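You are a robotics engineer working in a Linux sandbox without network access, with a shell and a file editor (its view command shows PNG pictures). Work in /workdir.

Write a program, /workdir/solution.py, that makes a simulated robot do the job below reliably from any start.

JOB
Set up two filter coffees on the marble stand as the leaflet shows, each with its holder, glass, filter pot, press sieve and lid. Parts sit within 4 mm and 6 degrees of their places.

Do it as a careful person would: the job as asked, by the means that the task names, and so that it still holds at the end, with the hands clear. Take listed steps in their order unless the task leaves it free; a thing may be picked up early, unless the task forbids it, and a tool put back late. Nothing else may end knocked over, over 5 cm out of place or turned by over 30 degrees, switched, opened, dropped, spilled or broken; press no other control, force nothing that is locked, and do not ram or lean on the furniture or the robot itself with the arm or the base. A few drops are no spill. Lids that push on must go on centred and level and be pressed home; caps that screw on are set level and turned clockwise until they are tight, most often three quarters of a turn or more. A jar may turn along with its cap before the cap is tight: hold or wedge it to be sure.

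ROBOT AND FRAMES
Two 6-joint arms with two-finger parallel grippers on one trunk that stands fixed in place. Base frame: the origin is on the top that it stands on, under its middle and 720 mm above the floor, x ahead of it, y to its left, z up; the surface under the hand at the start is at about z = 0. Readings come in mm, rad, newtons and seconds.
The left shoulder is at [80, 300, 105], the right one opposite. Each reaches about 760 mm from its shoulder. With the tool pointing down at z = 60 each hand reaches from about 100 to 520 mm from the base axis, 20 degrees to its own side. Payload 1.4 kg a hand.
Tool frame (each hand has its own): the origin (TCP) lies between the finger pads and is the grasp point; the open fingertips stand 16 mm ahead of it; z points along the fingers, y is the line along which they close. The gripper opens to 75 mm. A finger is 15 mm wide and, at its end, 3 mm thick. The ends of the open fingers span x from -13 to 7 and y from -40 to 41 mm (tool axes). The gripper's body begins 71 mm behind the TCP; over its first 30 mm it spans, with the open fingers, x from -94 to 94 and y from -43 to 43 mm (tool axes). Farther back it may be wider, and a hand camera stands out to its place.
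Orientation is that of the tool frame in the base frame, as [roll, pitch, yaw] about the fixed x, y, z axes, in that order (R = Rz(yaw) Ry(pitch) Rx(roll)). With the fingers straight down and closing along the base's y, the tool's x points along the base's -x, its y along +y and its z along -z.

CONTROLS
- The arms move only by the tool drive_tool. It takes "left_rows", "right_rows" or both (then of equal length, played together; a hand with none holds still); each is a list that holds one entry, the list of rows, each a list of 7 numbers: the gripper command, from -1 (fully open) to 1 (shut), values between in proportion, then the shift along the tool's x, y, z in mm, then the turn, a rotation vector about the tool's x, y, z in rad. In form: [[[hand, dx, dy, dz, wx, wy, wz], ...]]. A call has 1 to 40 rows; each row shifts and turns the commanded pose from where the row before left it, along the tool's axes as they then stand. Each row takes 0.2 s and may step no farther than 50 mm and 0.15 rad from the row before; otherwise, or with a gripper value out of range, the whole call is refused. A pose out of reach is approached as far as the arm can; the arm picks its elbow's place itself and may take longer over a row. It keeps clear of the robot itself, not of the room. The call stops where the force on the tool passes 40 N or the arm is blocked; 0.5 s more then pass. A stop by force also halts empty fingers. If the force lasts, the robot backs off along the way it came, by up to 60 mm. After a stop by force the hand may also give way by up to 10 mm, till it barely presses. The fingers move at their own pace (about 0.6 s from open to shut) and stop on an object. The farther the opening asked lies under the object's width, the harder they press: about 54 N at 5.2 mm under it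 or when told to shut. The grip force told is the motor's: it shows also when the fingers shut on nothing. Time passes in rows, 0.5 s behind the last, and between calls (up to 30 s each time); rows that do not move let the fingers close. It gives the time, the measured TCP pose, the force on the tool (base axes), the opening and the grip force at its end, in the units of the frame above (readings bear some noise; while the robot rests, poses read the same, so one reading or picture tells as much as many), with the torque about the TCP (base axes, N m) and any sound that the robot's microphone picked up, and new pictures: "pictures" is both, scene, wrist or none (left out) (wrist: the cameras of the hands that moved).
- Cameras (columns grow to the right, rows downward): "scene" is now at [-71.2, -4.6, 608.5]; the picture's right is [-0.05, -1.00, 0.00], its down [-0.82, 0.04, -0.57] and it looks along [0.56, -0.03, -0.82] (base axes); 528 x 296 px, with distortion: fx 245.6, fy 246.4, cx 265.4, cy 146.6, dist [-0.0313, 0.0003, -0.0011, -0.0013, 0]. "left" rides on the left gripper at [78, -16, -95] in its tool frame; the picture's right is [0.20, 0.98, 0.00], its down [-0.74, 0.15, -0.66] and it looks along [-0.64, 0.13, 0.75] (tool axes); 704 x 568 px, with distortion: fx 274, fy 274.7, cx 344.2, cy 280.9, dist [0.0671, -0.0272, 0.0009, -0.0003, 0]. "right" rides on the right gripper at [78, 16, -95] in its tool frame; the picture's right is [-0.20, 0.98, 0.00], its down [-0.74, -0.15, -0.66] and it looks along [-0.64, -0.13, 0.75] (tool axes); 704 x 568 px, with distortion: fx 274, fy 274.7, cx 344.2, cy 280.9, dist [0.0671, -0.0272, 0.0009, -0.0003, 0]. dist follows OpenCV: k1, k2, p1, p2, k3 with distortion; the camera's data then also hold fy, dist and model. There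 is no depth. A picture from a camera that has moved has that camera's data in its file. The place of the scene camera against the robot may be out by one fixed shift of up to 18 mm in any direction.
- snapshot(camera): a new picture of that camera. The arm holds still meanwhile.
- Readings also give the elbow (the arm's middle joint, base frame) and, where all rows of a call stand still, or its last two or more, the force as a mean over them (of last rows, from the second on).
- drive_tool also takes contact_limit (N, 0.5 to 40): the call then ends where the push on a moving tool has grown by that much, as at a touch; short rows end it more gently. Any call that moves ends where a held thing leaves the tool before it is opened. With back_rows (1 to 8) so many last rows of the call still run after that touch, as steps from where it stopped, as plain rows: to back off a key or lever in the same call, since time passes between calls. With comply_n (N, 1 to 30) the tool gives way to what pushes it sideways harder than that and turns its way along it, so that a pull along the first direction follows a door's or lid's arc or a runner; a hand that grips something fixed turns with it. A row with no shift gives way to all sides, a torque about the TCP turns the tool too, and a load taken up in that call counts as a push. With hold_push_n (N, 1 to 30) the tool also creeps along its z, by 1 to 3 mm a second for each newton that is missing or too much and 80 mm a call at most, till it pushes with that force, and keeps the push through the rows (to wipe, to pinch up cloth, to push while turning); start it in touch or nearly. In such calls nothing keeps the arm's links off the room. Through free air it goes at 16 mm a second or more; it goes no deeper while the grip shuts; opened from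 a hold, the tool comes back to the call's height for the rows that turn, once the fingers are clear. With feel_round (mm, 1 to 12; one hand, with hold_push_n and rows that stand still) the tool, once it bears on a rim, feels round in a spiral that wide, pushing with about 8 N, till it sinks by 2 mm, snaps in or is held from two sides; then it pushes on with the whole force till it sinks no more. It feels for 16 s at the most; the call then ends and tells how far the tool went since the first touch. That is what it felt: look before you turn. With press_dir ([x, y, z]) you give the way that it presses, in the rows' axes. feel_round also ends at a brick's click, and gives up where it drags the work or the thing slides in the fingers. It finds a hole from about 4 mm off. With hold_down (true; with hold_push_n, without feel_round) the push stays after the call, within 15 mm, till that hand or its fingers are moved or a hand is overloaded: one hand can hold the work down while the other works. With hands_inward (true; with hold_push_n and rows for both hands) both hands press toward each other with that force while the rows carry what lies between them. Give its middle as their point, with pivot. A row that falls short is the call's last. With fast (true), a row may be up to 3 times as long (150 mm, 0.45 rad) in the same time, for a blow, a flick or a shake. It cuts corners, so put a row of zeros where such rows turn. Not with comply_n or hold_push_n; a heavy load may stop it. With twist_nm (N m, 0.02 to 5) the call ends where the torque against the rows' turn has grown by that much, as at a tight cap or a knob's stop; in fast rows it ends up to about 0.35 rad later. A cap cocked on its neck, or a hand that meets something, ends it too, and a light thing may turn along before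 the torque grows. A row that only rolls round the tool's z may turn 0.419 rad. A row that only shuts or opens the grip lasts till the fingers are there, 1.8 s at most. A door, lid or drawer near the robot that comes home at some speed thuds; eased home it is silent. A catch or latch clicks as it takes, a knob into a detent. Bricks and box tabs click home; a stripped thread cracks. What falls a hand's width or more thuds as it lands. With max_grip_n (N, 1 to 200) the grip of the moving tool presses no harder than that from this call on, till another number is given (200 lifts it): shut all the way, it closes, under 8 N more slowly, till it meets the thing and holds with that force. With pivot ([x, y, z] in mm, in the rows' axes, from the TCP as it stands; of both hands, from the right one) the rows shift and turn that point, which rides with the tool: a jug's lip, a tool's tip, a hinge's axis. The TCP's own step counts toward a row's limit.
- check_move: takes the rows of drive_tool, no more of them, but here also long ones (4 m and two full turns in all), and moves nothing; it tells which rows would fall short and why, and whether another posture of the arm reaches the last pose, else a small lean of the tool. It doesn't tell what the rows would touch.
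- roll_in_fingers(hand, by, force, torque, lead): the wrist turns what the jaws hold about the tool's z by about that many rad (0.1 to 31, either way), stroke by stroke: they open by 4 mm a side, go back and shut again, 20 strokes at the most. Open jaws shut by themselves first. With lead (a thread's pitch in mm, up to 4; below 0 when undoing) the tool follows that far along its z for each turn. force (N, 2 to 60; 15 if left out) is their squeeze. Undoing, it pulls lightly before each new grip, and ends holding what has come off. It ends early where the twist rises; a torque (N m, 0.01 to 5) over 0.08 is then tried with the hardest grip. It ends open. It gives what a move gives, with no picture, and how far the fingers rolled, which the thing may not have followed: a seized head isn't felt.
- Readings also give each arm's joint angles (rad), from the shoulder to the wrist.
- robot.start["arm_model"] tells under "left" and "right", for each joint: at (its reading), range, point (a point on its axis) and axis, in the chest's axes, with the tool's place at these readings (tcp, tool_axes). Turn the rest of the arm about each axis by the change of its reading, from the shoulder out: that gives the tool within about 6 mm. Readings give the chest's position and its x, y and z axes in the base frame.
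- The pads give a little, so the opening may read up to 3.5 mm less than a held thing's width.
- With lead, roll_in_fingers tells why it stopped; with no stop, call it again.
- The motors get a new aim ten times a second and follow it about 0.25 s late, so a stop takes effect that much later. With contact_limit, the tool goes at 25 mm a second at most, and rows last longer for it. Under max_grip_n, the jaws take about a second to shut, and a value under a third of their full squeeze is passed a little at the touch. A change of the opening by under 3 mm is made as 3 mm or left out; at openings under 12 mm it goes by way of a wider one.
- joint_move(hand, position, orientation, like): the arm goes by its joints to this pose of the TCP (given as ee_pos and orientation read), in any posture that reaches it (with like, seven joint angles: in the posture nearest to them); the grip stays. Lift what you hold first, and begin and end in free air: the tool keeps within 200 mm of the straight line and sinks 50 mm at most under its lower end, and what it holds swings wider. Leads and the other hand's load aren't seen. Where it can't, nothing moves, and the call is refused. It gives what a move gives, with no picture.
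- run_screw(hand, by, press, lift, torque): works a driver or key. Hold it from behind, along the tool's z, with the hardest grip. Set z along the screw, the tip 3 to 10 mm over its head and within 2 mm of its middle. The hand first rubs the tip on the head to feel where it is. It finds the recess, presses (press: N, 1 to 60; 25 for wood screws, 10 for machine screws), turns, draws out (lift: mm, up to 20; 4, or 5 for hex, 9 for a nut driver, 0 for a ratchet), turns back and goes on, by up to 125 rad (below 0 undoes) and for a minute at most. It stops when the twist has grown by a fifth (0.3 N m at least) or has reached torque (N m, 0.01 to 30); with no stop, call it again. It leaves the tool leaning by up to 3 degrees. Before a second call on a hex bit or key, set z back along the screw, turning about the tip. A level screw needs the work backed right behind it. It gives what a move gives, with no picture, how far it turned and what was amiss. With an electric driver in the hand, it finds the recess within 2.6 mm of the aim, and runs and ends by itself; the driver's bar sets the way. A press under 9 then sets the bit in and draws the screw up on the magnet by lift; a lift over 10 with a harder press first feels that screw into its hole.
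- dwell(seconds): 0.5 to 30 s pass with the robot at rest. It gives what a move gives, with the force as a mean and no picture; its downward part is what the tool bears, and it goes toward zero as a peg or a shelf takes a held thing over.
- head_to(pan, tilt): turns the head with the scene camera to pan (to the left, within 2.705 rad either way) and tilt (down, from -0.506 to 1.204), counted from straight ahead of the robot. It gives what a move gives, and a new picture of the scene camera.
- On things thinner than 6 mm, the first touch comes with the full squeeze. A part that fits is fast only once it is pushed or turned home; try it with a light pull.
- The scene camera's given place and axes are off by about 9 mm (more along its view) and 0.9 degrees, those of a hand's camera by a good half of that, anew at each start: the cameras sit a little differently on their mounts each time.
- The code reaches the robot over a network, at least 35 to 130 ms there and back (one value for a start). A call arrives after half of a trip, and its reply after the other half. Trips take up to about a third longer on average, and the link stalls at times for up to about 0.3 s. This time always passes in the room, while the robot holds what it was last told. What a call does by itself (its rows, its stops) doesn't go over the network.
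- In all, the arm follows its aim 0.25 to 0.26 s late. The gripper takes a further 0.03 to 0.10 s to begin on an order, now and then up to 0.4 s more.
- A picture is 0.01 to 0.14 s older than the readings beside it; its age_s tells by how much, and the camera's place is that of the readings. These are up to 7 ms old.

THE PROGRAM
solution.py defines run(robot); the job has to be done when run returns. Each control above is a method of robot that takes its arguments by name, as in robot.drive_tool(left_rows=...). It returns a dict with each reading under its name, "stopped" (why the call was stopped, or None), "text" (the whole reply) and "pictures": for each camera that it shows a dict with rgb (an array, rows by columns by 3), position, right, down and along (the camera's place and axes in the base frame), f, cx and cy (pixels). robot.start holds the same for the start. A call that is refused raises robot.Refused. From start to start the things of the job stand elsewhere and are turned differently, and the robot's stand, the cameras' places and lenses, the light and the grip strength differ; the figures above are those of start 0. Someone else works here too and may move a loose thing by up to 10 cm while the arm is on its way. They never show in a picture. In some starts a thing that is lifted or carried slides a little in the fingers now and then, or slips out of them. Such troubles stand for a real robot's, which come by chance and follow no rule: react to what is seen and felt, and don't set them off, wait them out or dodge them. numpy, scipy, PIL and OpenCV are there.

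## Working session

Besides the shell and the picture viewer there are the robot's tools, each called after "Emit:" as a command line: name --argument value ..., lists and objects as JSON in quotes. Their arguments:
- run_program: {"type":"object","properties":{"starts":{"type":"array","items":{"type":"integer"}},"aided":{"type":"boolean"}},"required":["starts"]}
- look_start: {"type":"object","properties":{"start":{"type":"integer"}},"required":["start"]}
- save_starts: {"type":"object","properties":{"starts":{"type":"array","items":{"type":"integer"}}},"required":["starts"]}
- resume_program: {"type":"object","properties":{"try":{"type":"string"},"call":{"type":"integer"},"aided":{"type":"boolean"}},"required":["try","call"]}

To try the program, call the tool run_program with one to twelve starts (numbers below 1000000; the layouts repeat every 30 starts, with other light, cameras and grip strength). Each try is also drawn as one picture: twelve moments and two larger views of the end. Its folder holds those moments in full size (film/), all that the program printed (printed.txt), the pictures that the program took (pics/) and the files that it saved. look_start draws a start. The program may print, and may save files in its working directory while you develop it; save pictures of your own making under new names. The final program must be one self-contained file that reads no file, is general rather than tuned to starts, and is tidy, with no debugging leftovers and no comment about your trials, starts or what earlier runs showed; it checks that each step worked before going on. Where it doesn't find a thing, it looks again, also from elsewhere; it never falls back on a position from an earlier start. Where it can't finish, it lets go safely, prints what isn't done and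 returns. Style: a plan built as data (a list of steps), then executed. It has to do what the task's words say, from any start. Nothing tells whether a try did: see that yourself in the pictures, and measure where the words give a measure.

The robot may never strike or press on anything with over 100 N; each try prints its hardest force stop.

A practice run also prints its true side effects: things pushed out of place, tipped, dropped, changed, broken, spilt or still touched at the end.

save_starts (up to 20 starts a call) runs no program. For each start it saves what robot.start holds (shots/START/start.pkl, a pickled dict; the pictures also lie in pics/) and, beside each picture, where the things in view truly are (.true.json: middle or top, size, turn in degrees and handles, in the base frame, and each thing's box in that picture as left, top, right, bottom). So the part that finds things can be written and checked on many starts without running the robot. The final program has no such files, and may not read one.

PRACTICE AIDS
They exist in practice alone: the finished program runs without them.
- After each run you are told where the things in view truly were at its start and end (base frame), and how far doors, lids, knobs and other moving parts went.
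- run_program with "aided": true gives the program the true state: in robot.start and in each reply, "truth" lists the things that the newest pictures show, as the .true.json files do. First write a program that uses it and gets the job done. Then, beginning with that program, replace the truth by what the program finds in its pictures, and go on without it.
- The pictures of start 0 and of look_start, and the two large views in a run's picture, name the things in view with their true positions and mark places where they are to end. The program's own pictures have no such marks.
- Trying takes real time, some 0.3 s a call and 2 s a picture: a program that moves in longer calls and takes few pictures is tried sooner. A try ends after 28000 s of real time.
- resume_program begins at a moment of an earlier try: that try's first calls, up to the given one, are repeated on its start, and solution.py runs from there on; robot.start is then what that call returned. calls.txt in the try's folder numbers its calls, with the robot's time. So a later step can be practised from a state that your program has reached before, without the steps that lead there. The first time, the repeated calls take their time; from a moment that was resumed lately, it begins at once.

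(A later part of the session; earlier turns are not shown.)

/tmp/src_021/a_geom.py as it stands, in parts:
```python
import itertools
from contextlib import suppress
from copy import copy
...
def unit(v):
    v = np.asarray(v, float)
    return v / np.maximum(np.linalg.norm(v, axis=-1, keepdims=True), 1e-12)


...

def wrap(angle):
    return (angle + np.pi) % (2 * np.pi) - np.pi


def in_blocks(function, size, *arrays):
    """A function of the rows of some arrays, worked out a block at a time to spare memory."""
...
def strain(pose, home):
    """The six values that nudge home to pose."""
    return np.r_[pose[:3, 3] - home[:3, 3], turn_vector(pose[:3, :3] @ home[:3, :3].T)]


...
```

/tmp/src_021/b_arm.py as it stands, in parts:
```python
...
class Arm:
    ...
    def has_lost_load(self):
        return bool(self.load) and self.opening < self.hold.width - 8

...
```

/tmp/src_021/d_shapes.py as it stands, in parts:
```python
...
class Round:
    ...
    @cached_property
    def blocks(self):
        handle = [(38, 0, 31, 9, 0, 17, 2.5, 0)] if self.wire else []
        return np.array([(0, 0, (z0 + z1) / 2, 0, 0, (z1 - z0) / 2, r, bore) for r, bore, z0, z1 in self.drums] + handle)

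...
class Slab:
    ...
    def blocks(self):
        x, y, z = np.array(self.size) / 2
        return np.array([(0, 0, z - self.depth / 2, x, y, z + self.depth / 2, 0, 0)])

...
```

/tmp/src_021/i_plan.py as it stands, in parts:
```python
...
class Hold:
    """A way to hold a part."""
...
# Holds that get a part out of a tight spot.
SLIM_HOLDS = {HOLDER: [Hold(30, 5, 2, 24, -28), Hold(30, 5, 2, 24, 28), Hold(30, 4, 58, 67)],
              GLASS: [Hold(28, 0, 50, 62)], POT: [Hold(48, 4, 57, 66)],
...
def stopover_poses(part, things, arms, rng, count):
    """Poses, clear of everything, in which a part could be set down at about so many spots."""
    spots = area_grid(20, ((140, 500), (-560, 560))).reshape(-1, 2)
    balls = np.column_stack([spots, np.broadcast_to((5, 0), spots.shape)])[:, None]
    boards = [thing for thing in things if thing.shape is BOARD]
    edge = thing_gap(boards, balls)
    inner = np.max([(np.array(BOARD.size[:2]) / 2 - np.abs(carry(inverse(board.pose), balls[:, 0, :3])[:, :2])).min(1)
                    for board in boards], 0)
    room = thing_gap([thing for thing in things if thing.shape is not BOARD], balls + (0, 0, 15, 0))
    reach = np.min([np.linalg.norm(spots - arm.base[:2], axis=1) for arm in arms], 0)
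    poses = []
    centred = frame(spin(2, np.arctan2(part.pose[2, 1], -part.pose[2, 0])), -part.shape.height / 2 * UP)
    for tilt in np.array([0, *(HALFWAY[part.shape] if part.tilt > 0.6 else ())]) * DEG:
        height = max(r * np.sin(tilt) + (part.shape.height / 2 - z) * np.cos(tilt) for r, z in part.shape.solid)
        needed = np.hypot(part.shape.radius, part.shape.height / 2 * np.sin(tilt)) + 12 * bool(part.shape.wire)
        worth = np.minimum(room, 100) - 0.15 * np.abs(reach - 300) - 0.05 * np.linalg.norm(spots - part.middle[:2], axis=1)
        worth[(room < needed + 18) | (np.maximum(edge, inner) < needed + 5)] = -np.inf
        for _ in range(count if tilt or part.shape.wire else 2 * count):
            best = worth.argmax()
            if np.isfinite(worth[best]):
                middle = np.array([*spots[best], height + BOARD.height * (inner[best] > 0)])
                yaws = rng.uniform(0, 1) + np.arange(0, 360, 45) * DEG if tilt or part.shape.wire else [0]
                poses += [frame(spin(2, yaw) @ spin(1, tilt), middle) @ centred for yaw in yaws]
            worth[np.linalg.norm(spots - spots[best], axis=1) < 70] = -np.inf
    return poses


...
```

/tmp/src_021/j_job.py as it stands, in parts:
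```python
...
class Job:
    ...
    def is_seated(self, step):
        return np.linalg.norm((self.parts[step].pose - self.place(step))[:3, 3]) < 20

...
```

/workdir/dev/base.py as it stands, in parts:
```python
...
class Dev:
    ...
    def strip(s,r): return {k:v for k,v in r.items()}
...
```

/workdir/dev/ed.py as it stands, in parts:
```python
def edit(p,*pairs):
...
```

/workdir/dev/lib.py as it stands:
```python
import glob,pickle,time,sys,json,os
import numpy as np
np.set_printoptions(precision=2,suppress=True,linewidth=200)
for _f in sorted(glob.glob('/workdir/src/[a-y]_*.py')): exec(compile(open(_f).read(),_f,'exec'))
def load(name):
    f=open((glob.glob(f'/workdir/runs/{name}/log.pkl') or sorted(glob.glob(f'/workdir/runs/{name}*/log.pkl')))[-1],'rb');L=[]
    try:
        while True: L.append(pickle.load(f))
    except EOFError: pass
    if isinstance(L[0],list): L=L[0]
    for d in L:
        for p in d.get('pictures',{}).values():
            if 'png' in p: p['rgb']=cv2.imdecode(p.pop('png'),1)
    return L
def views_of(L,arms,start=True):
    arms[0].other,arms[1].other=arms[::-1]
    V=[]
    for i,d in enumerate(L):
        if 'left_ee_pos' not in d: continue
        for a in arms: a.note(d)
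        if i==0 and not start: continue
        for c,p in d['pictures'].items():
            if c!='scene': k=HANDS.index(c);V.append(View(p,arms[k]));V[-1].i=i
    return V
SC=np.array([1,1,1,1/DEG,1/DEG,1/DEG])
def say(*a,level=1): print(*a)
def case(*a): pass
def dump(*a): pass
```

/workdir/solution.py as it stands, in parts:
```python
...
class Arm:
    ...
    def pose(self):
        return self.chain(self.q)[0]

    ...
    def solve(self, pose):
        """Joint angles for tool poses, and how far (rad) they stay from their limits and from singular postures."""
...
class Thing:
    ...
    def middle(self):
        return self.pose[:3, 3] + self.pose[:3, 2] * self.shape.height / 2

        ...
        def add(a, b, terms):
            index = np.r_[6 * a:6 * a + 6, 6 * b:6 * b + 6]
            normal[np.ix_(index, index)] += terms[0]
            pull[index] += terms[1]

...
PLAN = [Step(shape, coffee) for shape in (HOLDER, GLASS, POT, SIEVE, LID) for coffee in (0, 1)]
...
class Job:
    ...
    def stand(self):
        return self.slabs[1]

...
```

Emit:
resume_program --try "019_start25" --call 66 --aided true

```text
start 25: the program ran to its end; ended at 427 s after 59 calls; force stops 0; side effects: none; picture: runs/022_start25/film.png
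truly, at the start (base frame, mm): marble stand middle [368.0, -57.0, 9.0], turned 22.0 degrees; glass holder middle [259.0, 350.0, 31.0], turned 174.0 degrees; coffee glass middle [487.0, 367.0, 27.0], turned -17.0 degrees; filter pot middle [419.0, 116.0, 39.0], turned -39.0 degrees; press sieve middle [328.0, 154.0, 27.0], turned 118.0 degrees; filter lid middle [222.0, 190.0, 26.0], turned 67.0 degrees; glass holder middle [167.0, -234.0, 24.0], turned -101.0 degrees; coffee glass middle [342.0, -411.0, 50.0], turned -4.0 degrees; filter pot middle [502.0, -425.0, 34.0], turned 62.0 degrees; press sieve middle [435.0, -250.0, 27.0], turned 157.0 degrees; filter lid middle [264.0, -205.0, 26.0], turned 69.0 degrees; right filter coffee parts board middle [343.0, -294.0, 5.0], turned -89.0 degrees; left filter coffee parts board middle [330.0, 202.0, 5.0], turned -99.0 degrees; filter coffee leaflet middle [627.0, -12.0, 133.0], turned -90.0 degrees
truly, at the end (base frame, mm): marble stand middle [368.0, -57.0, 9.0], turned 22.0 degrees; glass holder middle [308.0, -81.0, 32.0], turned -157.0 degrees; coffee glass middle [487.0, 367.0, 27.0], turned -17.0 degrees; filter pot middle [419.0, 116.0, 39.0], turned -39.0 degrees; press sieve middle [328.0, 154.0, 27.0], turned 118.0 degrees; filter lid middle [222.0, 190.0, 26.0], turned 67.0 degrees; glass holder middle [428.0, -32.0, 32.0], turned 22.0 degrees; coffee glass middle [342.0, -411.0, 50.0], turned -4.0 degrees; filter pot middle [502.0, -425.0, 34.0], turned 62.0 degrees; press sieve middle [435.0, -250.0, 27.0], turned 157.0 degrees; filter lid middle [264.0, -205.0, 26.0], turned 69.0 degrees; right filter coffee parts board middle [343.0, -294.0, 5.0], turned -89.0 degrees; left filter coffee parts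 board middle [330.0, 202.0, 5.0], turned -99.0 degrees
left [ 14.61  -6.88 -14.24   0.23  -0.53  -0.22] 75.0 [0.  0.1 0.  0.  0.  0. ]
right [ 0.08 -0.16  1.94 -0.04  0.16  0.27] 75.0 [ 0.   -0.1   0.1   0.    0.    0.06]
["the left coffee's holder", "the right coffee's holder"]
calls 59 pics 15 wall 206 robot 147 cpu 56 mem 297
```

```bash
cd /workdir && grep -v -E "steer|down " runs/022_start25/notes.txt | cut -c1-200; sed -n 1,3p runs/019_start25/printed.txt; grep -c . runs/019_start25/calls.txt; python - <<'EOF'
import pickle
f=open('/workdir/runs/019_start25/log.pkl','rb')
for i in range(67):
    d=pickle.load(f)
    if d.get('stopped') or any('reach' in k for k in d): print(i,d['stopped'],[ (k,d[k]) for k in d if 'reach' in k])
EOF
```

```text
[0] the right coffee's holder try 1
[0]    plan 0.00 left lean -180 tilt 0 direct
[0]    plan 0.51 right lean 10 tilt 0 stopover [180.  40.   0.] [0. 0. 1.]
[3]    sight holder 0.74 moved [ 1.11  1.27 -1.73] tilt 0.0
[4]    sight holder 0.70 moved [-0.05  0.2   0.04] tilt 0.1
[9]    gripped 4.8 23.0 miss [-0.72 -0.15 -0.6 ]
[14]    gauge 0.70 slid [-4.5  -0.48 -0.    0.13  1.78  9.89]
[21]    lowered to 0.0
[24]    sight holder 0.74 moved [0.29 0.09 0.18] tilt 0.0
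[24] the right coffee's holder try 2
[24]    plan 0.62 left lean 40 tilt 0 direct
[26]    sight holder 0.82 moved [-1.63 -3.44 -0.02] tilt 0.1
[27]    sight holder 0.77 moved [-0.27 -1.06 -0.03] tilt 0.1
[32]    gripped 57.8 16.7 miss [ 0.21 -0.27  1.48]
[36]    fit | holder 0.66 [-1.9  1.3  0.6] | stand 0.88 [-0.4 -0.4  0. ]
[36]    gauge 0.66 slid [ 1.23  1.09 -1.76  0.09  0.44 -0.11]
[40]    fit | holder 0.74 [-0.6 -0.9 -0.3] | stand 0.86 [ 0.2 -0.1  0. ]
[40]    gauge 0.74 slid [ 0.57 -0.97 -0.07  0.45 -0.2  -0.04]
[53]    lowered to 0.5
[57]    fit | holder 0.74 [-0.9 -0.5 -2. ] | stand 0.81 [0.2 0.2 0. ]
[57]    placed 0.19 [-0.62 -0.42 -0.37 -0.48  0.04  0.03] below []
A move was cut short: out of reach.
The right coffee's holder is not where it was.
A move was cut short: out of reach.
136
27 None [('left hand out of reach, approached as far as the arm can', "row 6 (row 6: the arm would meet the robot's body; short by 5.0 mm and 0.0 rad)")]
```

```bash
cd /workdir && python - <<'EOF'
exec(open('dev/ed.py').read())
edit('src/a_geom.py',('import itertools\n','''"""Sets up two filter coffees on the marble stand.

The hand cameras first survey the table, and the same pictures calibrate both arms. Then PLAN is carried
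out in the leaflet's order: holders (handles outward), glasses, pots, sieves, lids. Each part is looked at
again before it is gripped, measured in the fingers against the stand, lowered until it bears, and checked
in its place before the next step begins. A part that has moved or fallen is looked for; one that can't
be seated as it lies is first set down at a stopover and taken anew.

Lengths are in mm and angles in rad, unless marked otherwise. Poses are 4 x 4 transforms.
"""
import itertools
'''))
edit('src/b_arm.py',('self.opening < self.hold.width - 8','self.opening < max(self.hold.width - 8, 1)'))
edit('src/i_plan.py',('[Hold(30, 5, 2, 24, -28), Hold(30, 5, 2, 24, 28)','[Hold(30, 5, 4.5, 24, -28), Hold(30, 5, 4.5, 24, 28)'))
EOF
cat > dev/final.py <<'EOF'
import glob,re,ast
t='\n\n\n'.join(open(f).read().strip('\n') for f in sorted(glob.glob('/workdir/src/[a-j]_*.py')))+'\n'
t=''.join(l for l in t.splitlines(True) if not l.rstrip().endswith('#dev'))
open('/workdir/solution.py','w').write(t)
tree=ast.parse(t);L=t.splitlines()
print(len(L),'lines; long:',[(i+1,len(l)) for i,l in enumerate(L) if len(l)>120])
words=re.findall(r'[A-Za-z_]\w*',t);from collections import Counter;C=Counter(words)
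defs=set()
for n in ast.walk(tree):
    if isinstance(n,(ast.FunctionDef,ast.ClassDef)): defs.add(n.name)
    if isinstance(n,ast.Name) and isinstance(n.ctx,ast.Store): defs.add(n.id)
    if isinstance(n,ast.Attribute) and isinstance(n.ctx,ast.Store): defs.add(n.attr)
    if isinstance(n,ast.alias): defs.add(n.asname or n.name)
used={n.id for n in ast.walk(tree) if isinstance(n,ast.Name) and isinstance(n.ctx,ast.Load)}|{n.attr for n in ast.walk(tree) if isinstance(n,ast.Attribute) and isinstance(n.ctx,ast.Load)}
print('unused:',sorted(defs-used))
import builtins
args={a.arg for n in ast.walk(tree) if isinstance(n,ast.arguments) for a in [*n.args,*n.kwonlyargs,*filter(None,[n.vararg,n.kwarg])]}|{n.name for n in ast.walk(tree) if isinstance(n,ast.ExceptHandler)}
print('undefined:',sorted({n.id for n in ast.walk(tree) if isinstance(n,ast.Name)}-defs-args-set(dir(builtins))))
for f in ast.walk(tree):
    if isinstance(f,ast.FunctionDef):
        st={n.id for n in ast.walk(f) if isinstance(n,ast.Name) and isinstance(n.ctx,ast.Store)}|{a.arg for a in f.args.args}
        ld={n.id for n in ast.walk(f) if isinstance(n,ast.Name) and isinstance(n.ctx,ast.Load)}
        if st-ld-{'_','self'}: print('unused local',f.name,st-ld-{'_','self'})
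print('words:',[w for w in ('say','case','dump','truth','open','pickle','dev','SC') if C[w]])
EOF
python dev/final.py; python -m pyflakes solution.py 2>&1 | head; awk 'length>120{print FILENAME": "FNR": "$0}' src/*.py | grep -v '#dev'
```

```text
2071 lines; long: [(505, 121), (627, 128), (632, 122), (948, 127), (952, 128), (1235, 122), (1333, 122), (1503, 123), (1989, 122)]
unused: ['_', '__init__', '__str__', 'run', 'wrap']
undefined: []
words: ['open']
python3.13: No module named pyflakes
src/d_shapes.py: 61:         return np.array([(0, 0, (z0 + z1) / 2, 0, 0, (z1 - z0) / 2, r, bore) for r, bore, z0, z1 in self.drums] + handle)
src/d_shapes.py: 183:               solid=((0, 0), (23.9, 0), (24.3, 3.4), (2.4, 3.4), (2.4, 20.5), (6.3, 20.5), (6.3, 32.5), (5.4, 33.6), (0, 33.6)),
src/d_shapes.py: 188:             solid=((0, 7), (21.5, 7), (21.5, 0), (23.7, 0), (23.7, 7.5), (29.5, 7.5), (29.5, 8.7), (6.3, 15.5), (7, 30.5),
src/f_room.py: 118:             places = start[:3, 3] + share * (end - start)[:3, 3] + scatter * rng.normal((0, 0, 90), (130, 130, 60), (count, 3))
src/f_room.py: 122:             q = a + share * (b - a) + scatter * rng.normal((0, -0.3, -0.1, 0, 0, 0), (0.5, 0.5, 0.5, 0.5, 0.4, 0.5), (count, 6))
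src/h_find.py: 144:         edge[nearer], outward[nearer] = beyond.max(1)[nearer], (unit(away * np.sign(local)) @ slab.pose[:3, :2].T)[nearer]
src/h_find.py: 242:     best = max(fits, key=lambda fit: fit.score - 0.002 * np.sum(np.linalg.solve(give, strain(fit.pose, thing.pose)) ** 2))
src/i_plan.py: 134:         worth = np.minimum(room, 100) - 0.15 * np.abs(reach - 300) - 0.05 * np.linalg.norm(spots - part.middle[:2], axis=1)
src/j_job.py: 434:         in_the_way = [each for each in PLAN[PLAN.index(step) + 1:] if each.coffee == step.coffee and self.is_seated(each)]
```

```bash
cd /workdir && python - <<'EOF'
exec(open('dev/ed.py').read())
edit('src/a_geom.py',('''def wrap(angle):
    return (angle + np.pi) % (2 * np.pi) - np.pi


''',''))
edit('src/d_shapes.py',
('''        return np.array([(0, 0, (z0 + z1) / 2, 0, 0, (z1 - z0) / 2, r, bore) for r, bore, z0, z1 in self.drums] + handle)
''','''        tubes = [(0, 0, (z0 + z1) / 2, 0, 0, (z1 - z0) / 2, r, bore) for r, bore, z0, z1 in self.drums]
        return np.array(tubes + handle)
'''),
('''    def blocks(self):
        handle =''','''    def blocks(self):
        """Boxes that enclose it: middle, half sizes, the radius they are rounded out by, and that of a bore."""
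        handle ='''),
('''(6.3, 20.5), (6.3, 32.5), (5.4, 33.6), (0, 33.6)),''','''(6.3, 20.5), (6.3, 32.5),
                     (5.4, 33.6), (0, 33.6)),'''),
('''(29.5, 8.7), (6.3, 15.5), (7, 30.5),
                   (5.3, 31.6)''','''(29.5, 8.7), (6.3, 15.5),
                   (7, 30.5), (5.3, 31.6)'''))
edit('src/f_room.py',
('''            places = start[:3, 3] + share * (end - start)[:3, 3] + scatter * rng.normal((0, 0, 90), (130, 130, 60), (count, 3))
''','''            aside = rng.normal((0, 0, 90), (130, 130, 60), (count, 3))
            places = start[:3, 3] + share * (end - start)[:3, 3] + scatter * aside
'''),
('''            q = a + share * (b - a) + scatter * rng.normal((0, -0.3, -0.1, 0, 0, 0), (0.5, 0.5, 0.5, 0.5, 0.4, 0.5), (count, 6))
''','''            aside = rng.normal((0, -0.3, -0.1, 0, 0, 0), (0.5, 0.5, 0.5, 0.5, 0.4, 0.5), (count, 6))
            q = a + share * (b - a) + scatter * aside
'''))
edit('src/h_find.py',
('''        edge[nearer], outward[nearer] = beyond.max(1)[nearer], (unit(away * np.sign(local)) @ slab.pose[:3, :2].T)[nearer]
''','''        edge[nearer] = beyond.max(1)[nearer]
        outward[nearer] = (unit(away * np.sign(local)) @ slab.pose[:3, :2].T)[nearer]
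'''),
('''    best = max(fits, key=lambda fit: fit.score - 0.002 * np.sum(np.linalg.solve(give, strain(fit.pose, thing.pose)) ** 2))
''','''    strays = [np.sum(np.linalg.solve(give, strain(fit.pose, thing.pose)) ** 2) for fit in fits]
    best = fits[np.argmax([fit.score - 0.002 * stray for fit, stray in zip(fits, strays)])]
'''))
edit('src/i_plan.py',
('''        worth = np.minimum(room, 100) - 0.15 * np.abs(reach - 300) - 0.05 * np.linalg.norm(spots - part.middle[:2], axis=1)
''','''        worth = np.minimum(room, 100) - 0.15 * np.abs(reach - 300) - 0.05 * detour
'''),
('''    poses = []
    centred''','''    detour = np.linalg.norm(spots - part.middle[:2], axis=1)
    poses = []
    centred'''))
edit('src/j_job.py',
('''        in_the_way = [each for each in PLAN[PLAN.index(step) + 1:] if each.coffee == step.coffee and self.is_seated(each)]
''','''        later = PLAN[PLAN.index(step) + 1:]
        in_the_way = [each for each in later if each.coffee == step.coffee and self.is_seated(each)]
'''))
EOF
python dev/final.py; grep -n "open\b" solution.py; grep -n "#" solution.py | grep -v -- "-----" | cut -c1-170 | head -70; grep -l "wrap(" dev/*.py | head
```

```text
2076 lines; long: []
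unused: ['_', '__init__', '__str__', 'run']
undefined: []
words: ['open']
755:    """Finds how a camera sits on its gripper, from the outline of the open fingers in the mean of its views."""
134:ARM_USUAL = np.r_[np.zeros(16), -0.8 * DEG]     # the errors that Arm.adjust takes, and how much they vary
146:        self.other = None                     # the robot's other arm
161:        self.aim = self.read_pose(start)      # the pose last commanded
162:        self.bias = np.zeros(6)               # shift and turn added to commands to make up for friction
163:        self.slack = np.zeros(6)              # where each joint stands within its backlash
166:        self.load = None                      # the held thing, posed in the tool frame
167:        self.step = None                      # the step that it was taken for
168:        self.hold = None                      # the way that it is held
300:        self.play = np.zeros(6)               # joint errors of this picture alone
482:    solid: tuple            # its section, from the axis below to the axis above
483:    rings: tuple            # (radius, height, rounding, weight) of the circles that show as edges
484:    walls: tuple            # (lower end, upper end, weight) of the walls whose outline shows
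485:    drums: tuple            # (outer, inner radius, lower, upper height) of tubes that enclose it
486:    plain: float            # the fit score from which it counts as seen
487:    wire: tuple = ()        # the handle's middle line, in the x-z plane; slots in the wall go with it
488:    clear: bool = False     # whether its far side shows through
559:    depth: float = 0.0      # how much room under it is taken as well
560:    tone: tuple = ()        # the mix of brightness, warmth and greenness in which it exceeds the table
601:SLOT, SLOT_ANGLES = (29.8, 3.8, 14.8, 27), np.arange(0, 360, 20) * DEG    # radius, width, lower and upper end
643:                  ((6.97, 7.62, -13.76), (7.12, 21.92, -48.08)))     # the edges that the hand's own camera sees
687:EDGE_TRUST = 0.2        # neighbouring points of an edge share most of their errors
844:ARM_ROOM = 30.0         # what the robot itself keeps free between its arms
1380:    height: float           # the place on its axis that the pads take
1381:    depth: float            # how far ahead of the TCP that place lies
1382:    width: float            # its width there
1383:    opening: float          # the fingers' opening before and after
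1384:    aside: float = 0.0      # how far that place lies off its axis, if only its wall is pinched
1393:    grasp: np.ndarray       # the tool pose in the part's frame
1394:    end: np.ndarray         # the pose that the part is put down in
1399:# Holds that get a part out of a tight spot.
1403:# Holds for a part that lies upside down.
1406:# Tilts (degrees) at which an overturned part is put down: on its side, or so that it falls upright when let go.
1413:    base: object            # the shape it goes on
1414:    height: float           # its height over the base's origin when home
1415:    insertion: float        # how far it goes down from the base's rim
1416:    play: float             # how far it can sit off the base's middle
1417:    near_enough: float      # the share of the allowed misfit that is left without another try
1429:POOR = 0.12             # the worth under which a move leaves next to no room
1585:# Tool poses of the left hand: x, y, z (mm), heading, lean, roll (degrees). The right hand mirrors them.
1619:STILL_GOOD = 0.92       # the share of these that passes where another try isn't worth it
1620:SLIDES = ((2.5, 0), (6, 5), (9, 18))    # by how much (mm) a held part may have slid, and how far outward
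1621:PRESS = 9.0             # how far (mm) the command leads a part that is pressed down
1622:TOUCH = 2.0             # the same for a part that is as deep as it should be
1631:        self.slabs = []                             # leaflet, stand, left and right board
1632:        self.parts = {}                             # step -> where its part was last seen
1633:        self.lost = set(PLAN)                       # steps whose part has to be looked for
1636:        self.shunned = {step: [] for step in PLAN}  # grasps that led to trouble
dev/ev.py
dev/t13.py
dev/t25.py
dev/t30.py
```

```bash
cd /workdir && echo 'def wrap(a): return (a+np.pi)%(2*np.pi)-np.pi' >> dev/vw.py; cp solution.py /tmp/final_023.py; md5sum solution.py
```

```text
41bfbfa317b69a72e00b11fef4a2336e  solution.py
```

Emit:
run_program --starts '[130,231,332,433,534,635,736,837]'

```text
start 130: the program ran to its end; ended at 838 s after 337 calls; force stops 0; side effects: none; picture: runs/023_start130/film.png
truly, at the start (base frame, mm): marble stand middle [231.0, -44.0, 9.0], turned 27.0 degrees; glass holder middle [203.0, 255.0, 32.0], turned 70.0 degrees; coffee glass middle [475.0, 274.0, 50.0], turned -61.0 degrees; filter pot middle [407.0, 126.0, 39.0], turned 168.0 degrees; press sieve middle [354.0, 208.0, 27.0], turned -94.0 degrees; filter lid middle [171.0, 153.0, 16.0], turned 60.0 degrees; glass holder middle [282.0, -355.0, 34.0], turned -90.0 degrees; coffee glass middle [480.0, -412.0, 50.0], turned -55.0 degrees; filter pot middle [460.0, -190.0, 39.0], turned 79.0 degrees; press sieve middle [353.0, -184.0, 27.0], turned 89.0 degrees; filter lid middle [228.0, -228.0, 26.0], turned -28.0 degrees; right filter coffee parts board middle [357.0, -295.0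, 5.0], turned -90.0 degrees; left filter coffee parts board middle [349.0, 209.0, 5.0], turned -94.0 degrees; filter coffee leaflet middle [611.0, -56.0, 133.0], turned -90.0 degrees
truly, at the end (base frame, mm): marble stand middle [231.0, -44.0, 9.0], turned 27.0 degrees; glass holder middle [290.0, -14.0, 32.0], turned 27.0 degrees; coffee glass middle [281.0, -18.0, 52.0], turned -74.0 degrees; filter pot middle [281.0, -20.0, 113.0], turned 135.0 degrees; filter lid middle [281.0, -18.0, 151.0], turned 13.0 degrees; glass holder middle [171.0, -74.0, 32.0], turned -153.0 degrees; coffee glass middle [181.0, -69.0, 52.0], turned -15.0 degrees; filter pot middle [181.0, -70.0, 113.0], turned 155.0 degrees; filter lid middle [181.0, -69.0, 151.0], turned -52.0 degrees; right filter coffee parts board middle [357.0, -295.0, 5.0], turned -90.0 degrees; left filter coffee parts board middle [349.0, 209.0, 5.0], turned -94.0 degrees
Both filter coffees are set up.

start 231: the program ran to its end; ended at 824 s after 340 calls; force stops 0; side effects: none; picture: runs/023_start231/film.png
truly, at the start (base frame, mm): marble stand middle [260.0, -38.0, 9.0], turned 11.0 degrees; glass holder middle [176.0, 230.0, 24.0], turned -55.0 degrees; coffee glass middle [323.0, 432.0, 27.0], turned 20.0 degrees; filter pot middle [476.0, 267.0, 39.0], turned -67.0 degrees; press sieve middle [449.0, 365.0, 27.0], turned 21.0 degrees; filter lid middle [204.0, 129.0, 23.0], turned -61.0 degrees; glass holder middle [280.0, -337.0, 34.0], turned -89.0 degrees; coffee glass middle [367.0, -381.0, 50.0], turned -132.0 degrees; filter pot middle [452.0, -171.0, 39.0], turned -97.0 degrees; press sieve middle [372.0, -207.0, 27.0], turned 92.0 degrees; filter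 lid middle [195.0, -224.0, 22.0], turned -8.0 degrees; right filter coffee parts board middle [355.0, -277.0, 5.0], turned -89.0 degrees; left filter coffee parts board middle [346.0, 243.0, 5.0], turned -84.0 degrees; filter coffee leaflet middle [625.0, -42.0, 133.0], turned -91.0 degrees
truly, at the end (base frame, mm): marble stand middle [260.0, -38.0, 9.0], turned 11.0 degrees; glass holder middle [195.0, -51.0, 32.0], turned -169.0 degrees; coffee glass middle [205.0, -48.0, 52.0], turned -123.0 degrees; filter pot middle [205.0, -49.0, 113.0], turned -161.0 degrees; filter lid middle [205.0, -49.0, 151.0], turned 4.0 degrees; glass holder middle [324.0, -26.0, 32.0], turned 12.0 degrees; coffee glass middle [314.0, -27.0, 52.0], turned -128.0 degrees; filter pot middle [315.0, -26.0, 113.0], turned -52.0 degrees; filter lid middle [316.0, -27.0, 151.0], turned 117.0 degrees; right filter coffee parts board middle [355.0, -277.0, 5.0], turned -89.0 degrees; left filter coffee parts board middle [346.0, 243.0, 5.0], turned -84.0 degrees
Both filter coffees are set up.

start 332: the program ran to its end; ended at 942 s after 357 calls; force stops 0; side effects: none; picture: runs/023_start332/film.png
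truly, at the start (base frame, mm): marble stand middle [329.0, 0.0, 9.0], turned -13.0 degrees; glass holder middle [215.0, 366.0, 34.0], turned 52.0 degrees; coffee glass middle [384.0, 441.0, 27.0], turned -25.0 degrees; filter pot middle [289.0, 152.0, 39.0], turned 18.0 degrees; press sieve middle [442.0, 304.0, 27.0], turned -144.0 degrees; filter lid middle [182.0, 257.0, 26.0], turned -57.0 degrees; glass holder middle [239.0, -360.0, 34.0], turned 66.0 degrees; coffee glass middle [417.0, -292.0, 50.0], turned 71.0 degrees; filter pot middle [342.0, -153.0, 39.0], turned -48.0 degrees; press sieve middle [337.0, -376.0, 23.0], turned 83.0 degrees; filter lid middle [182.0, -228.0, 26.0], turned 85.0 degrees; left filter coffee parts board middle [291.0, 265.0, 5.0], turned -106.0 degrees; right filter coffee parts board middle [305.0, -240.0, 5.0], turned -93.0 degrees; filter coffee leaflet middle [572.0, 20.0, 133.0], turned -90.0 degrees
truly, at the end (base frame, mm): marble stand middle [329.0, 0.0, 9.0], turned -13.0 degrees; glass holder middle [266.0, 15.0, 32.0], turned 166.0 degrees; coffee glass middle [274.0, 12.0, 52.0], turned 160.0 degrees; filter pot middle [275.0, 12.0, 113.0], turned -56.0 degrees; filter lid middle [275.0, 12.0, 151.0], turned -129.0 degrees; glass holder middle [394.0, -15.0, 32.0], turned -13.0 degrees; coffee glass middle [384.0, -14.0, 52.0], turned 91.0 degrees; filter pot middle [385.0, -14.0, 113.0], turned -61.0 degrees; filter lid middle [384.0, -13.0, 151.0], turned 157.0 degrees; left filter coffee parts board middle [291.0, 265.0, 5.0], turned -106.0 degrees; right filter coffee parts board middle [305.0, -240.0, 5.0], turned -93.0 degrees
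Both filter coffees are set up.

start 433: the program ran to its end; ended at 881 s after 351 calls; force stops 0; side effects: none; picture: runs/023_start433/film.png
truly, at the start (base frame, mm): marble stand middle [314.0, 38.0, 9.0], turned 14.0 degrees; glass holder middle [171.0, 374.0, 34.0], turned 111.0 degrees; coffee glass middle [392.0, 205.0, 50.0], turned -176.0 degrees; filter pot middle [280.0, 350.0, 39.0], turned 140.0 degrees; press sieve middle [301.0, 195.0, 27.0], turned -98.0 degrees; filter lid middle [201.0, 221.0, 26.0], turned 122.0 degrees; glass holder middle [238.0, -335.0, 34.0], turned -86.0 degrees; coffee glass middle [447.0, -321.0, 50.0], turned -166.0 degrees; filter pot middle [410.0, -167.0, 39.0], turned -86.0 degrees; press sieve middle [348.0, -258.0, 27.0], turned -89.0 degrees; filter lid middle [139.0, -222.0, 17.0], turned 166.0 degrees; left filter coffee parts board middle [304.0, 300.0, 5.0], turned -93.0 degrees; right filter coffee parts board middle [308.0, -270.0, 5.0], turned -86.0 degrees; filter coffee leaflet middle [573.0, 30.0, 133.0], turned -91.0 degrees
truly, at the end (base frame, mm): marble stand middle [314.0, 38.0, 9.0], turned 14.0 degrees; glass holder middle [377.0, 54.0, 32.0], turned 14.0 degrees; coffee glass middle [367.0, 51.0, 52.0], turned -167.0 degrees; filter pot middle [368.0, 52.0, 113.0], turned 75.0 degrees; filter lid middle [368.0, 51.0, 151.0], turned 135.0 degrees; glass holder middle [250.0, 22.0, 32.0], turned -166.0 degrees; coffee glass middle [260.0, 24.0, 52.0], turned -148.0 degrees; filter pot middle [261.0, 24.0, 113.0], turned -48.0 degrees; filter lid middle [259.0, 24.0, 151.0], turned -149.0 degrees; left filter coffee parts board middle [304.0, 300.0, 5.0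], turned -93.0 degrees; right filter coffee parts board middle [308.0, -270.0, 5.0], turned -86.0 degrees
The left coffee's glass is not where it was.
Both filter coffees are set up.

start 534: the program ran to its end; ended at 813 s after 334 calls; force stops 0; side effects: none; picture: runs/023_start534/film.png
truly, at the start (base frame, mm): marble stand middle [260.0, 77.0, 9.0], turned 5.0 degrees; glass holder middle [189.0, 378.0, 29.0], turned 92.0 degrees; coffee glass middle [436.0, 351.0, 50.0], turned 11.0 degrees; filter pot middle [327.0, 268.0, 39.0], turned 129.0 degrees; press sieve middle [330.0, 393.0, 27.0], turned -18.0 degrees; filter lid middle [227.0, 281.0, 26.0], turned 10.0 degrees; glass holder middle [173.0, -152.0, 28.0], turned 141.0 degrees; coffee glass middle [458.0, -299.0, 50.0], turned 6.0 degrees; filter pot middle [404.0, -66.0, 39.0], turned 150.0 degrees; press sieve middle [337.0, -246.0, 27.0], turned 76.0 degrees; filter lid middle [271.0, -116.0, 26.0], turned -92.0 degrees; left filter coffee parts board middle [358.0, 322.0, 5.0], turned -88.0 degrees; right filter coffee parts board middle [344.0, -183.0, 5.0], turned -92.0 degrees; filter coffee leaflet middle [622.0, 70.0, 133.0], turned -90.0 degrees
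truly, at the end (base frame, mm): marble stand middle [260.0, 77.0, 9.0], turned 5.0 degrees; glass holder middle [325.0, 84.0, 32.0], turned 5.0 degrees; coffee glass middle [316.0, 82.0, 52.0], turned -33.0 degrees; filter pot middle [317.0, 81.0, 113.0], turned 90.0 degrees; filter lid middle [316.0, 81.0, 151.0], turned -9.0 degrees; glass holder middle [194.0, 71.0, 32.0], turned -174.0 degrees; coffee glass middle [204.0, 73.0, 52.0], turned 74.0 degrees; filter pot middle [204.0, 72.0, 113.0], turned 96.0 degrees; filter lid middle [203.0, 73.0, 151.0], turned -107.0 degrees; left filter coffee parts board middle [358.0, 322.0, 5.0], turned -88.0 degrees; right filter coffee parts board middle [344.0, -183.0, 5.0], turned -92.0 degrees
The right coffee's lid is not where it was.
Both filter coffees are set up.

start 635: the program ran to its end; ended at 1105 s after 402 calls; force stops 0; side effects: none; picture: runs/023_start635/film.png
truly, at the start (base frame, mm): marble stand middle [356.0, 89.0, 9.0], turned 157.0 degrees; glass holder middle [163.0, 414.0, 27.0], turned 162.0 degrees; coffee glass middle [548.0, 374.0, 27.0], turned -96.0 degrees; filter pot middle [434.0, 282.0, 39.0], turned -168.0 degrees; press sieve middle [333.0, 250.0, 27.0], turned 30.0 degrees; filter lid middle [251.0, 301.0, 26.0], turned 6.0 degrees; glass holder middle [289.0, -331.0, 31.0], turned 142.0 degrees; coffee glass middle [422.0, -391.0, 27.0], turned -165.0 degrees; filter pot middle [516.0, -241.0, 34.0], turned -82.0 degrees; press sieve middle [405.0, -217.0, 27.0], turned -19.0 degrees; filter lid middle [204.0, -175.0, 23.0], turned 99.0 degrees; right filter coffee parts board middle [357.0, -195.0, 5.0], turned -90.0 degrees; left filter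 coffee parts board middle [337.0, 333.0, 5.0], turned -92.0 degrees; filter coffee leaflet middle [618.0, 92.0, 133.0], turned -91.0 degrees
truly, at the end (base frame, mm): marble stand middle [356.0, 89.0, 9.0], turned 157.0 degrees; glass holder middle [417.0, 64.0, 32.0], turned -23.0 degrees; coffee glass middle [408.0, 68.0, 52.0], turned -55.0 degrees; filter pot middle [407.0, 67.0, 113.0], turned 169.0 degrees; filter lid middle [407.0, 66.0, 151.0], turned -55.0 degrees; glass holder middle [295.0, 114.0, 32.0], turned 158.0 degrees; coffee glass middle [305.0, 110.0, 52.0], turned -7.0 degrees; filter pot middle [304.0, 109.0, 113.0], turned -43.0 degrees; filter lid middle [304.0, 110.0, 151.0], turned -180.0 degrees; left filter coffee parts board middle [337.0, 333.0, 5.0], turned -92.0 degrees; right filter coffee parts board middle [357.0, -195.0, 5.0], turned -90.0 degrees
The right coffee's holder is not where it was.
The left coffee's glass is not where it was.
Both filter coffees are set up.

start 736: the program ran to its end; ended at 800 s after 335 calls; force stops 0; side effects: none; picture: runs/023_start736/film.png
truly, at the start (base frame, mm): marble stand middle [324.0, 91.0, 9.0], turned 12.0 degrees; glass holder middle [218.0, 348.0, 34.0], turned 105.0 degrees; coffee glass middle [468.0, 397.0, 50.0], turned 56.0 degrees; filter pot middle [382.0, 265.0, 39.0], turned -33.0 degrees; press sieve middle [307.0, 418.0, 27.0], turned -38.0 degrees; filter lid middle [230.0, 237.0, 26.0], turned -87.0 degrees; glass holder middle [281.0, -247.0, 34.0], turned -91.0 degrees; coffee glass middle [450.0, -388.0, 27.0], turned 155.0 degrees; filter pot middle [413.0, -84.0, 39.0], turned -73.0 degrees; press sieve middle [488.0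, -193.0, 27.0], turned 72.0 degrees; filter lid middle [183.0, -143.0, 16.0], turned -137.0 degrees; left filter coffee parts board middle [345.0, 331.0, 5.0], turned -81.0 degrees; right filter coffee parts board middle [357.0, -187.0, 5.0], turned -91.0 degrees; filter coffee leaflet middle [622.0, 70.0, 133.0], turned -90.0 degrees
truly, at the end (base frame, mm): marble stand middle [324.0, 91.0, 9.0], turned 12.0 degrees; glass holder middle [388.0, 104.0, 32.0], turned 11.0 degrees; coffee glass middle [379.0, 102.0, 52.0], turned 21.0 degrees; filter pot middle [378.0, 102.0, 113.0], turned -91.0 degrees; filter lid middle [378.0, 102.0, 151.0], turned -140.0 degrees; glass holder middle [259.0, 78.0, 32.0], turned -168.0 degrees; coffee glass middle [269.0, 80.0, 52.0], turned -132.0 degrees; filter pot middle [269.0, 81.0, 113.0], turned -41.0 degrees; filter lid middle [269.0, 80.0, 151.0], turned -86.0 degrees; left filter coffee parts board middle [345.0, 331.0, 5.0], turned -81.0 degrees; right filter coffee parts board middle [357.0, -187.0, 5.0], turned -91.0 degrees
Both filter coffees are set up.

start 837: the program ran to its end; ended at 888 s after 371 calls; force stops 0; side effects: none; picture: runs/023_start837/film.png
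truly, at the start (base frame, mm): marble stand middle [269.0, -54.0, 9.0], turned 164.0 degrees; glass holder middle [232.0, 338.0, 34.0], turned 66.0 degrees; coffee glass middle [443.0, 303.0, 50.0], turned -163.0 degrees; filter pot middle [370.0, 181.0, 39.0], turned -170.0 degrees; press sieve middle [279.0, 220.0, 27.0], turned 137.0 degrees; filter lid middle [180.0, 192.0, 21.0], turned -134.0 degrees; glass holder middle [282.0, -355.0, 34.0], turned -90.0 degrees; coffee glass middle [358.0, -213.0, 50.0], turned -7.0 degrees; filter pot middle [462.0, -184.0, 39.0], turned -144.0 degrees; press sieve middle [438.0, -427.0, 24.0], turned 79.0 degrees; filter lid middle [192.0, -242.0, 17.0], turned -135.0 degrees; right filter coffee parts board middle [357.0, -295.0, 5.0], turned -90.0 degrees; left filter coffee parts board middle [337.0, 290.0, 5.0], turned -88.0 degrees; filter coffee leaflet middle [622.0, -30.0, 133.0], turned -90.0 degrees
truly, at the end (base frame, mm): marble stand middle [269.0, -54.0, 9.0], turned 164.0 degrees; glass holder middle [206.0, -36.0, 32.0], turned 164.0 degrees; coffee glass middle [215.0, -39.0, 52.0], turned 156.0 degrees; filter pot middle [215.0, -38.0, 113.0], turned 115.0 degrees; filter lid middle [214.0, -38.0, 151.0], turned 170.0 degrees; glass holder middle [332.0, -73.0, 32.0], turned -16.0 degrees; coffee glass middle [323.0, -69.0, 52.0], turned -33.0 degrees; filter pot middle [323.0, -70.0, 113.0], turned -126.0 degrees; filter lid middle [323.0, -69.0, 151.0], turned -143.0 degrees; left filter coffee parts board middle [337.0, 290.0, 5.0], turned -88.0 degrees; right filter coffee parts board middle [357.0, -295.0, 5.0], turned -90.0 degrees
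The right coffee's glass is not exactly in its place.
Both filter coffees are set up.
```

```bash
cd /workdir; md5sum solution.py; ls runs/023_start130 runs/023_start130/film; ls runs/023_start130/pics | tail -4; cat runs/023_start130/printed.txt; grep -rl "truly" runs/023_start130 | head
```

```text
41bfbfa317b69a72e00b11fef4a2336e  solution.py
runs/023_start130:
calls.txt
film
film.png
pics
printed.txt
solution.py

runs/023_start130/film:
00_0s.png
01_33s.png
02_67s.png
03_103s.png
04_163s.png
05_211s.png
06_271s.png
07_345s.png
08_433s.png
09_565s.png
10_703s.png
11_838s.png
379_left.json
379_left.png
380_left.json
380_left.png
Both filter coffees are set up.
```

```bash
cd /workdir && cat > dev/chk.py <<'EOF'
# lines: start | stand x y yaw | (holder x y z yaw, glass xyz, pot xyz, lid xyz) twice
import sys,numpy as np
for line in sys.stdin:
    v=[float(x) for x in line.replace('|',' ').split()]
    if not v: continue
    s,c,yaw=int(v[0]),np.array(v[1:3]),v[3];u=np.array([np.cos(np.radians(yaw)),np.sin(np.radians(yaw))]);D=[];A=[];sides=[]
    for k in (4,17):
        w=v[k:k+13];side=np.sign((np.array(w[:2])-c)@u);sides.append(side)
        A.append(abs((w[3]-yaw-180*(side<0)+180)%360-180))
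        for p,r,z in ((w[:3],65.8,32),(w[4:7],56,52),(w[7:10],56,113),(w[10:13],56,151)):
            D.append(np.linalg.norm(np.array(p)-[*(c+side*r*u),z]))
    print(s,'worst shift %.1f mm, worst handle turn %.0f deg'%(max(D),max(A)),'OK' if max(D)<4 and max(A)<6 and sum(sides)==0 else 'FAIL')
EOF
python dev/chk.py <<'EOF'
130 | 231 -44 27 | 290 -14 32 27 281 -18 52 281 -20 113 281 -18 151 | 171 -74 32 -153 181 -69 52 181 -70 113 181 -69 151
231 | 260 -38 11 | 195 -51 32 -169 205 -48 52 205 -49 113 205 -49 151 | 324 -26 32 12 314 -27 52 315 -26 113 316 -27 151
332 | 329 0 -13 | 266 15 32 166 274 12 52 275 12 113 275 12 151 | 394 -15 32 -13 384 -14 52 385 -14 113 384 -13 151
433 | 314 38 14 | 377 54 32 14 367 51 52 368 52 113 368 51 151 | 250 22 32 -166 260 24 52 261 24 113 259 24 151
534 | 260 77 5 | 325 84 32 5 316 82 52 317 81 113 316 81 151 | 194 71 32 -174 204 73 52 204 72 113 203 73 151
635 | 356 89 157 | 417 64 32 -23 408 68 52 407 67 113 407 66 151 | 295 114 32 158 305 110 52 304 109 113 304 110 151
736 | 324 91 12 | 388 104 32 11 379 102 52 378 102 113 378 102 151 | 259 78 32 -168 269 80 52 269 81 113 269 80 151
837 | 269 -54 164 | 206 -36 32 164 215 -39 52 215 -38 113 214 -38 151 | 332 -73 32 -16 323 -69 52 323 -70 113 323 -69 151
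EOF
cat > dev/ends.py <<'EOF'
import sys,glob,cv2,numpy as np
rows=[]
for d in sys.argv[1:]:
    F=sorted(glob.glob(d+'/film/*.png'));im=[cv2.resize(cv2.imread(f),(400,225),interpolation=cv2.INTER_AREA) for f in (F[0],F[-1])]
    r=np.hstack(im);cv2.putText(r,d.split('_')[-1],(405,220),0,.6,(0,255,255),2);rows.append(r)
if len(rows)%2: rows.append(rows[0]*0)
cv2.imwrite('/workdir/v/a.png',np.vstack([np.hstack(rows[i:i+2]) for i in range(0,len(rows),2)]))
EOF
python dev/ends.py runs/023_start*
```

```text
130 worst shift 1.4 mm, worst handle turn 0 deg OK
231 worst shift 1.3 mm, worst handle turn 1 deg OK
332 worst shift 2.0 mm, worst handle turn 1 deg OK
433 worst shift 1.4 mm, worst handle turn 0 deg OK
534 worst shift 1.5 mm, worst handle turn 1 deg OK
635 worst shift 1.9 mm, worst handle turn 1 deg OK
736 worst shift 1.7 mm, worst handle turn 1 deg OK
837 worst shift 1.3 mm, worst handle turn 0 deg OK
```

View /workdir/v/a.png

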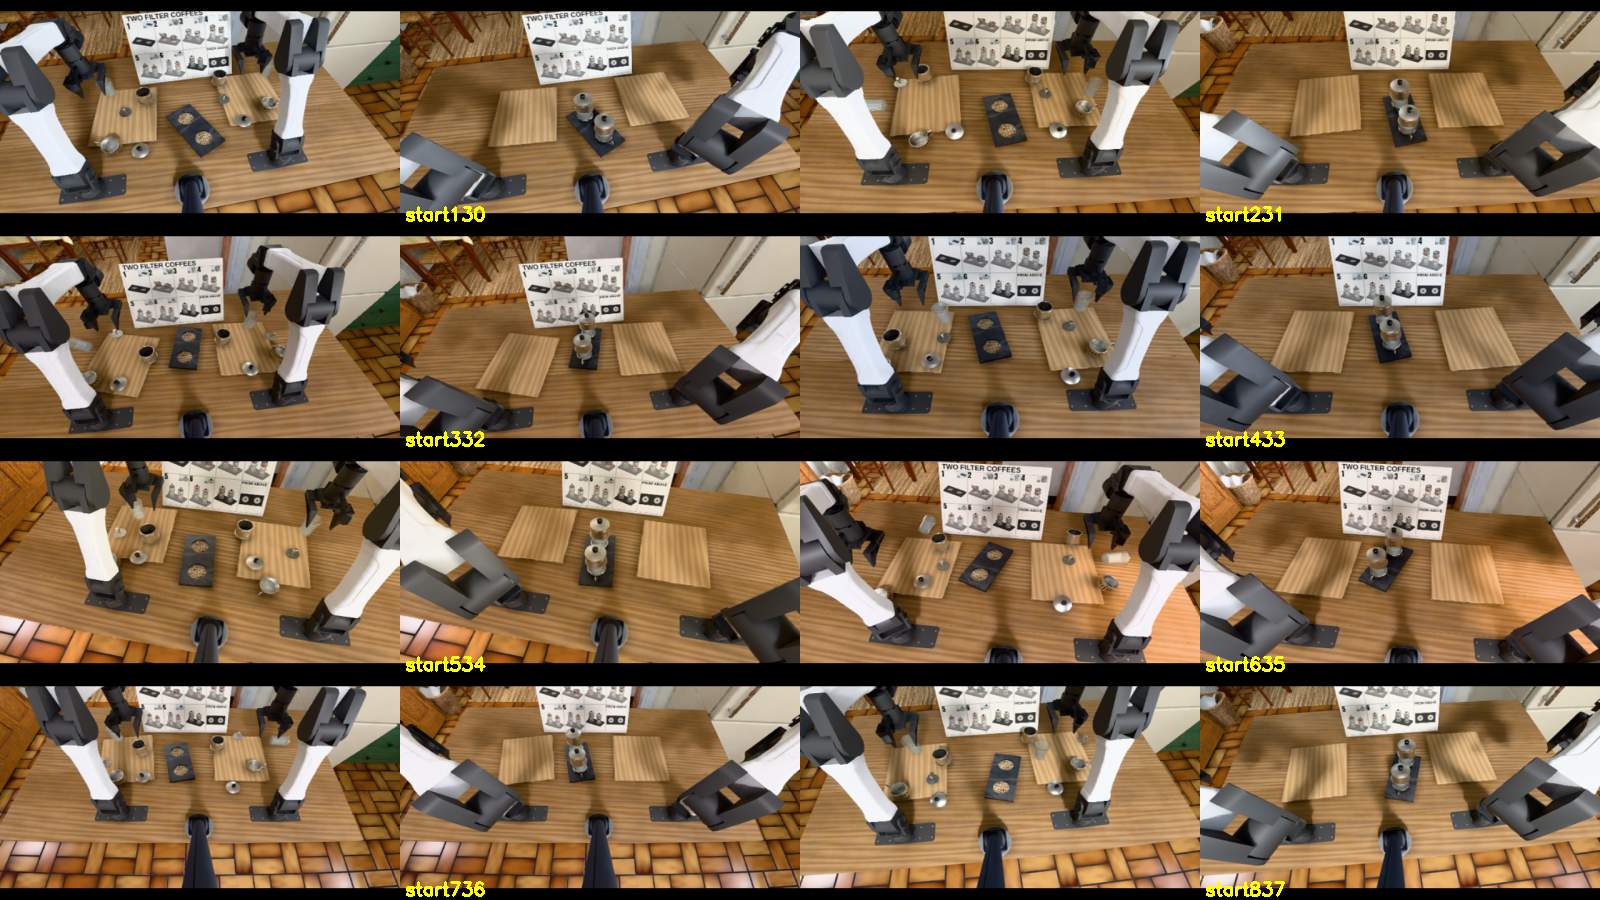

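```bash
cd /workdir; md5sum solution.py
```

```text
41bfbfa317b69a72e00b11fef4a2336e  solution.py
```

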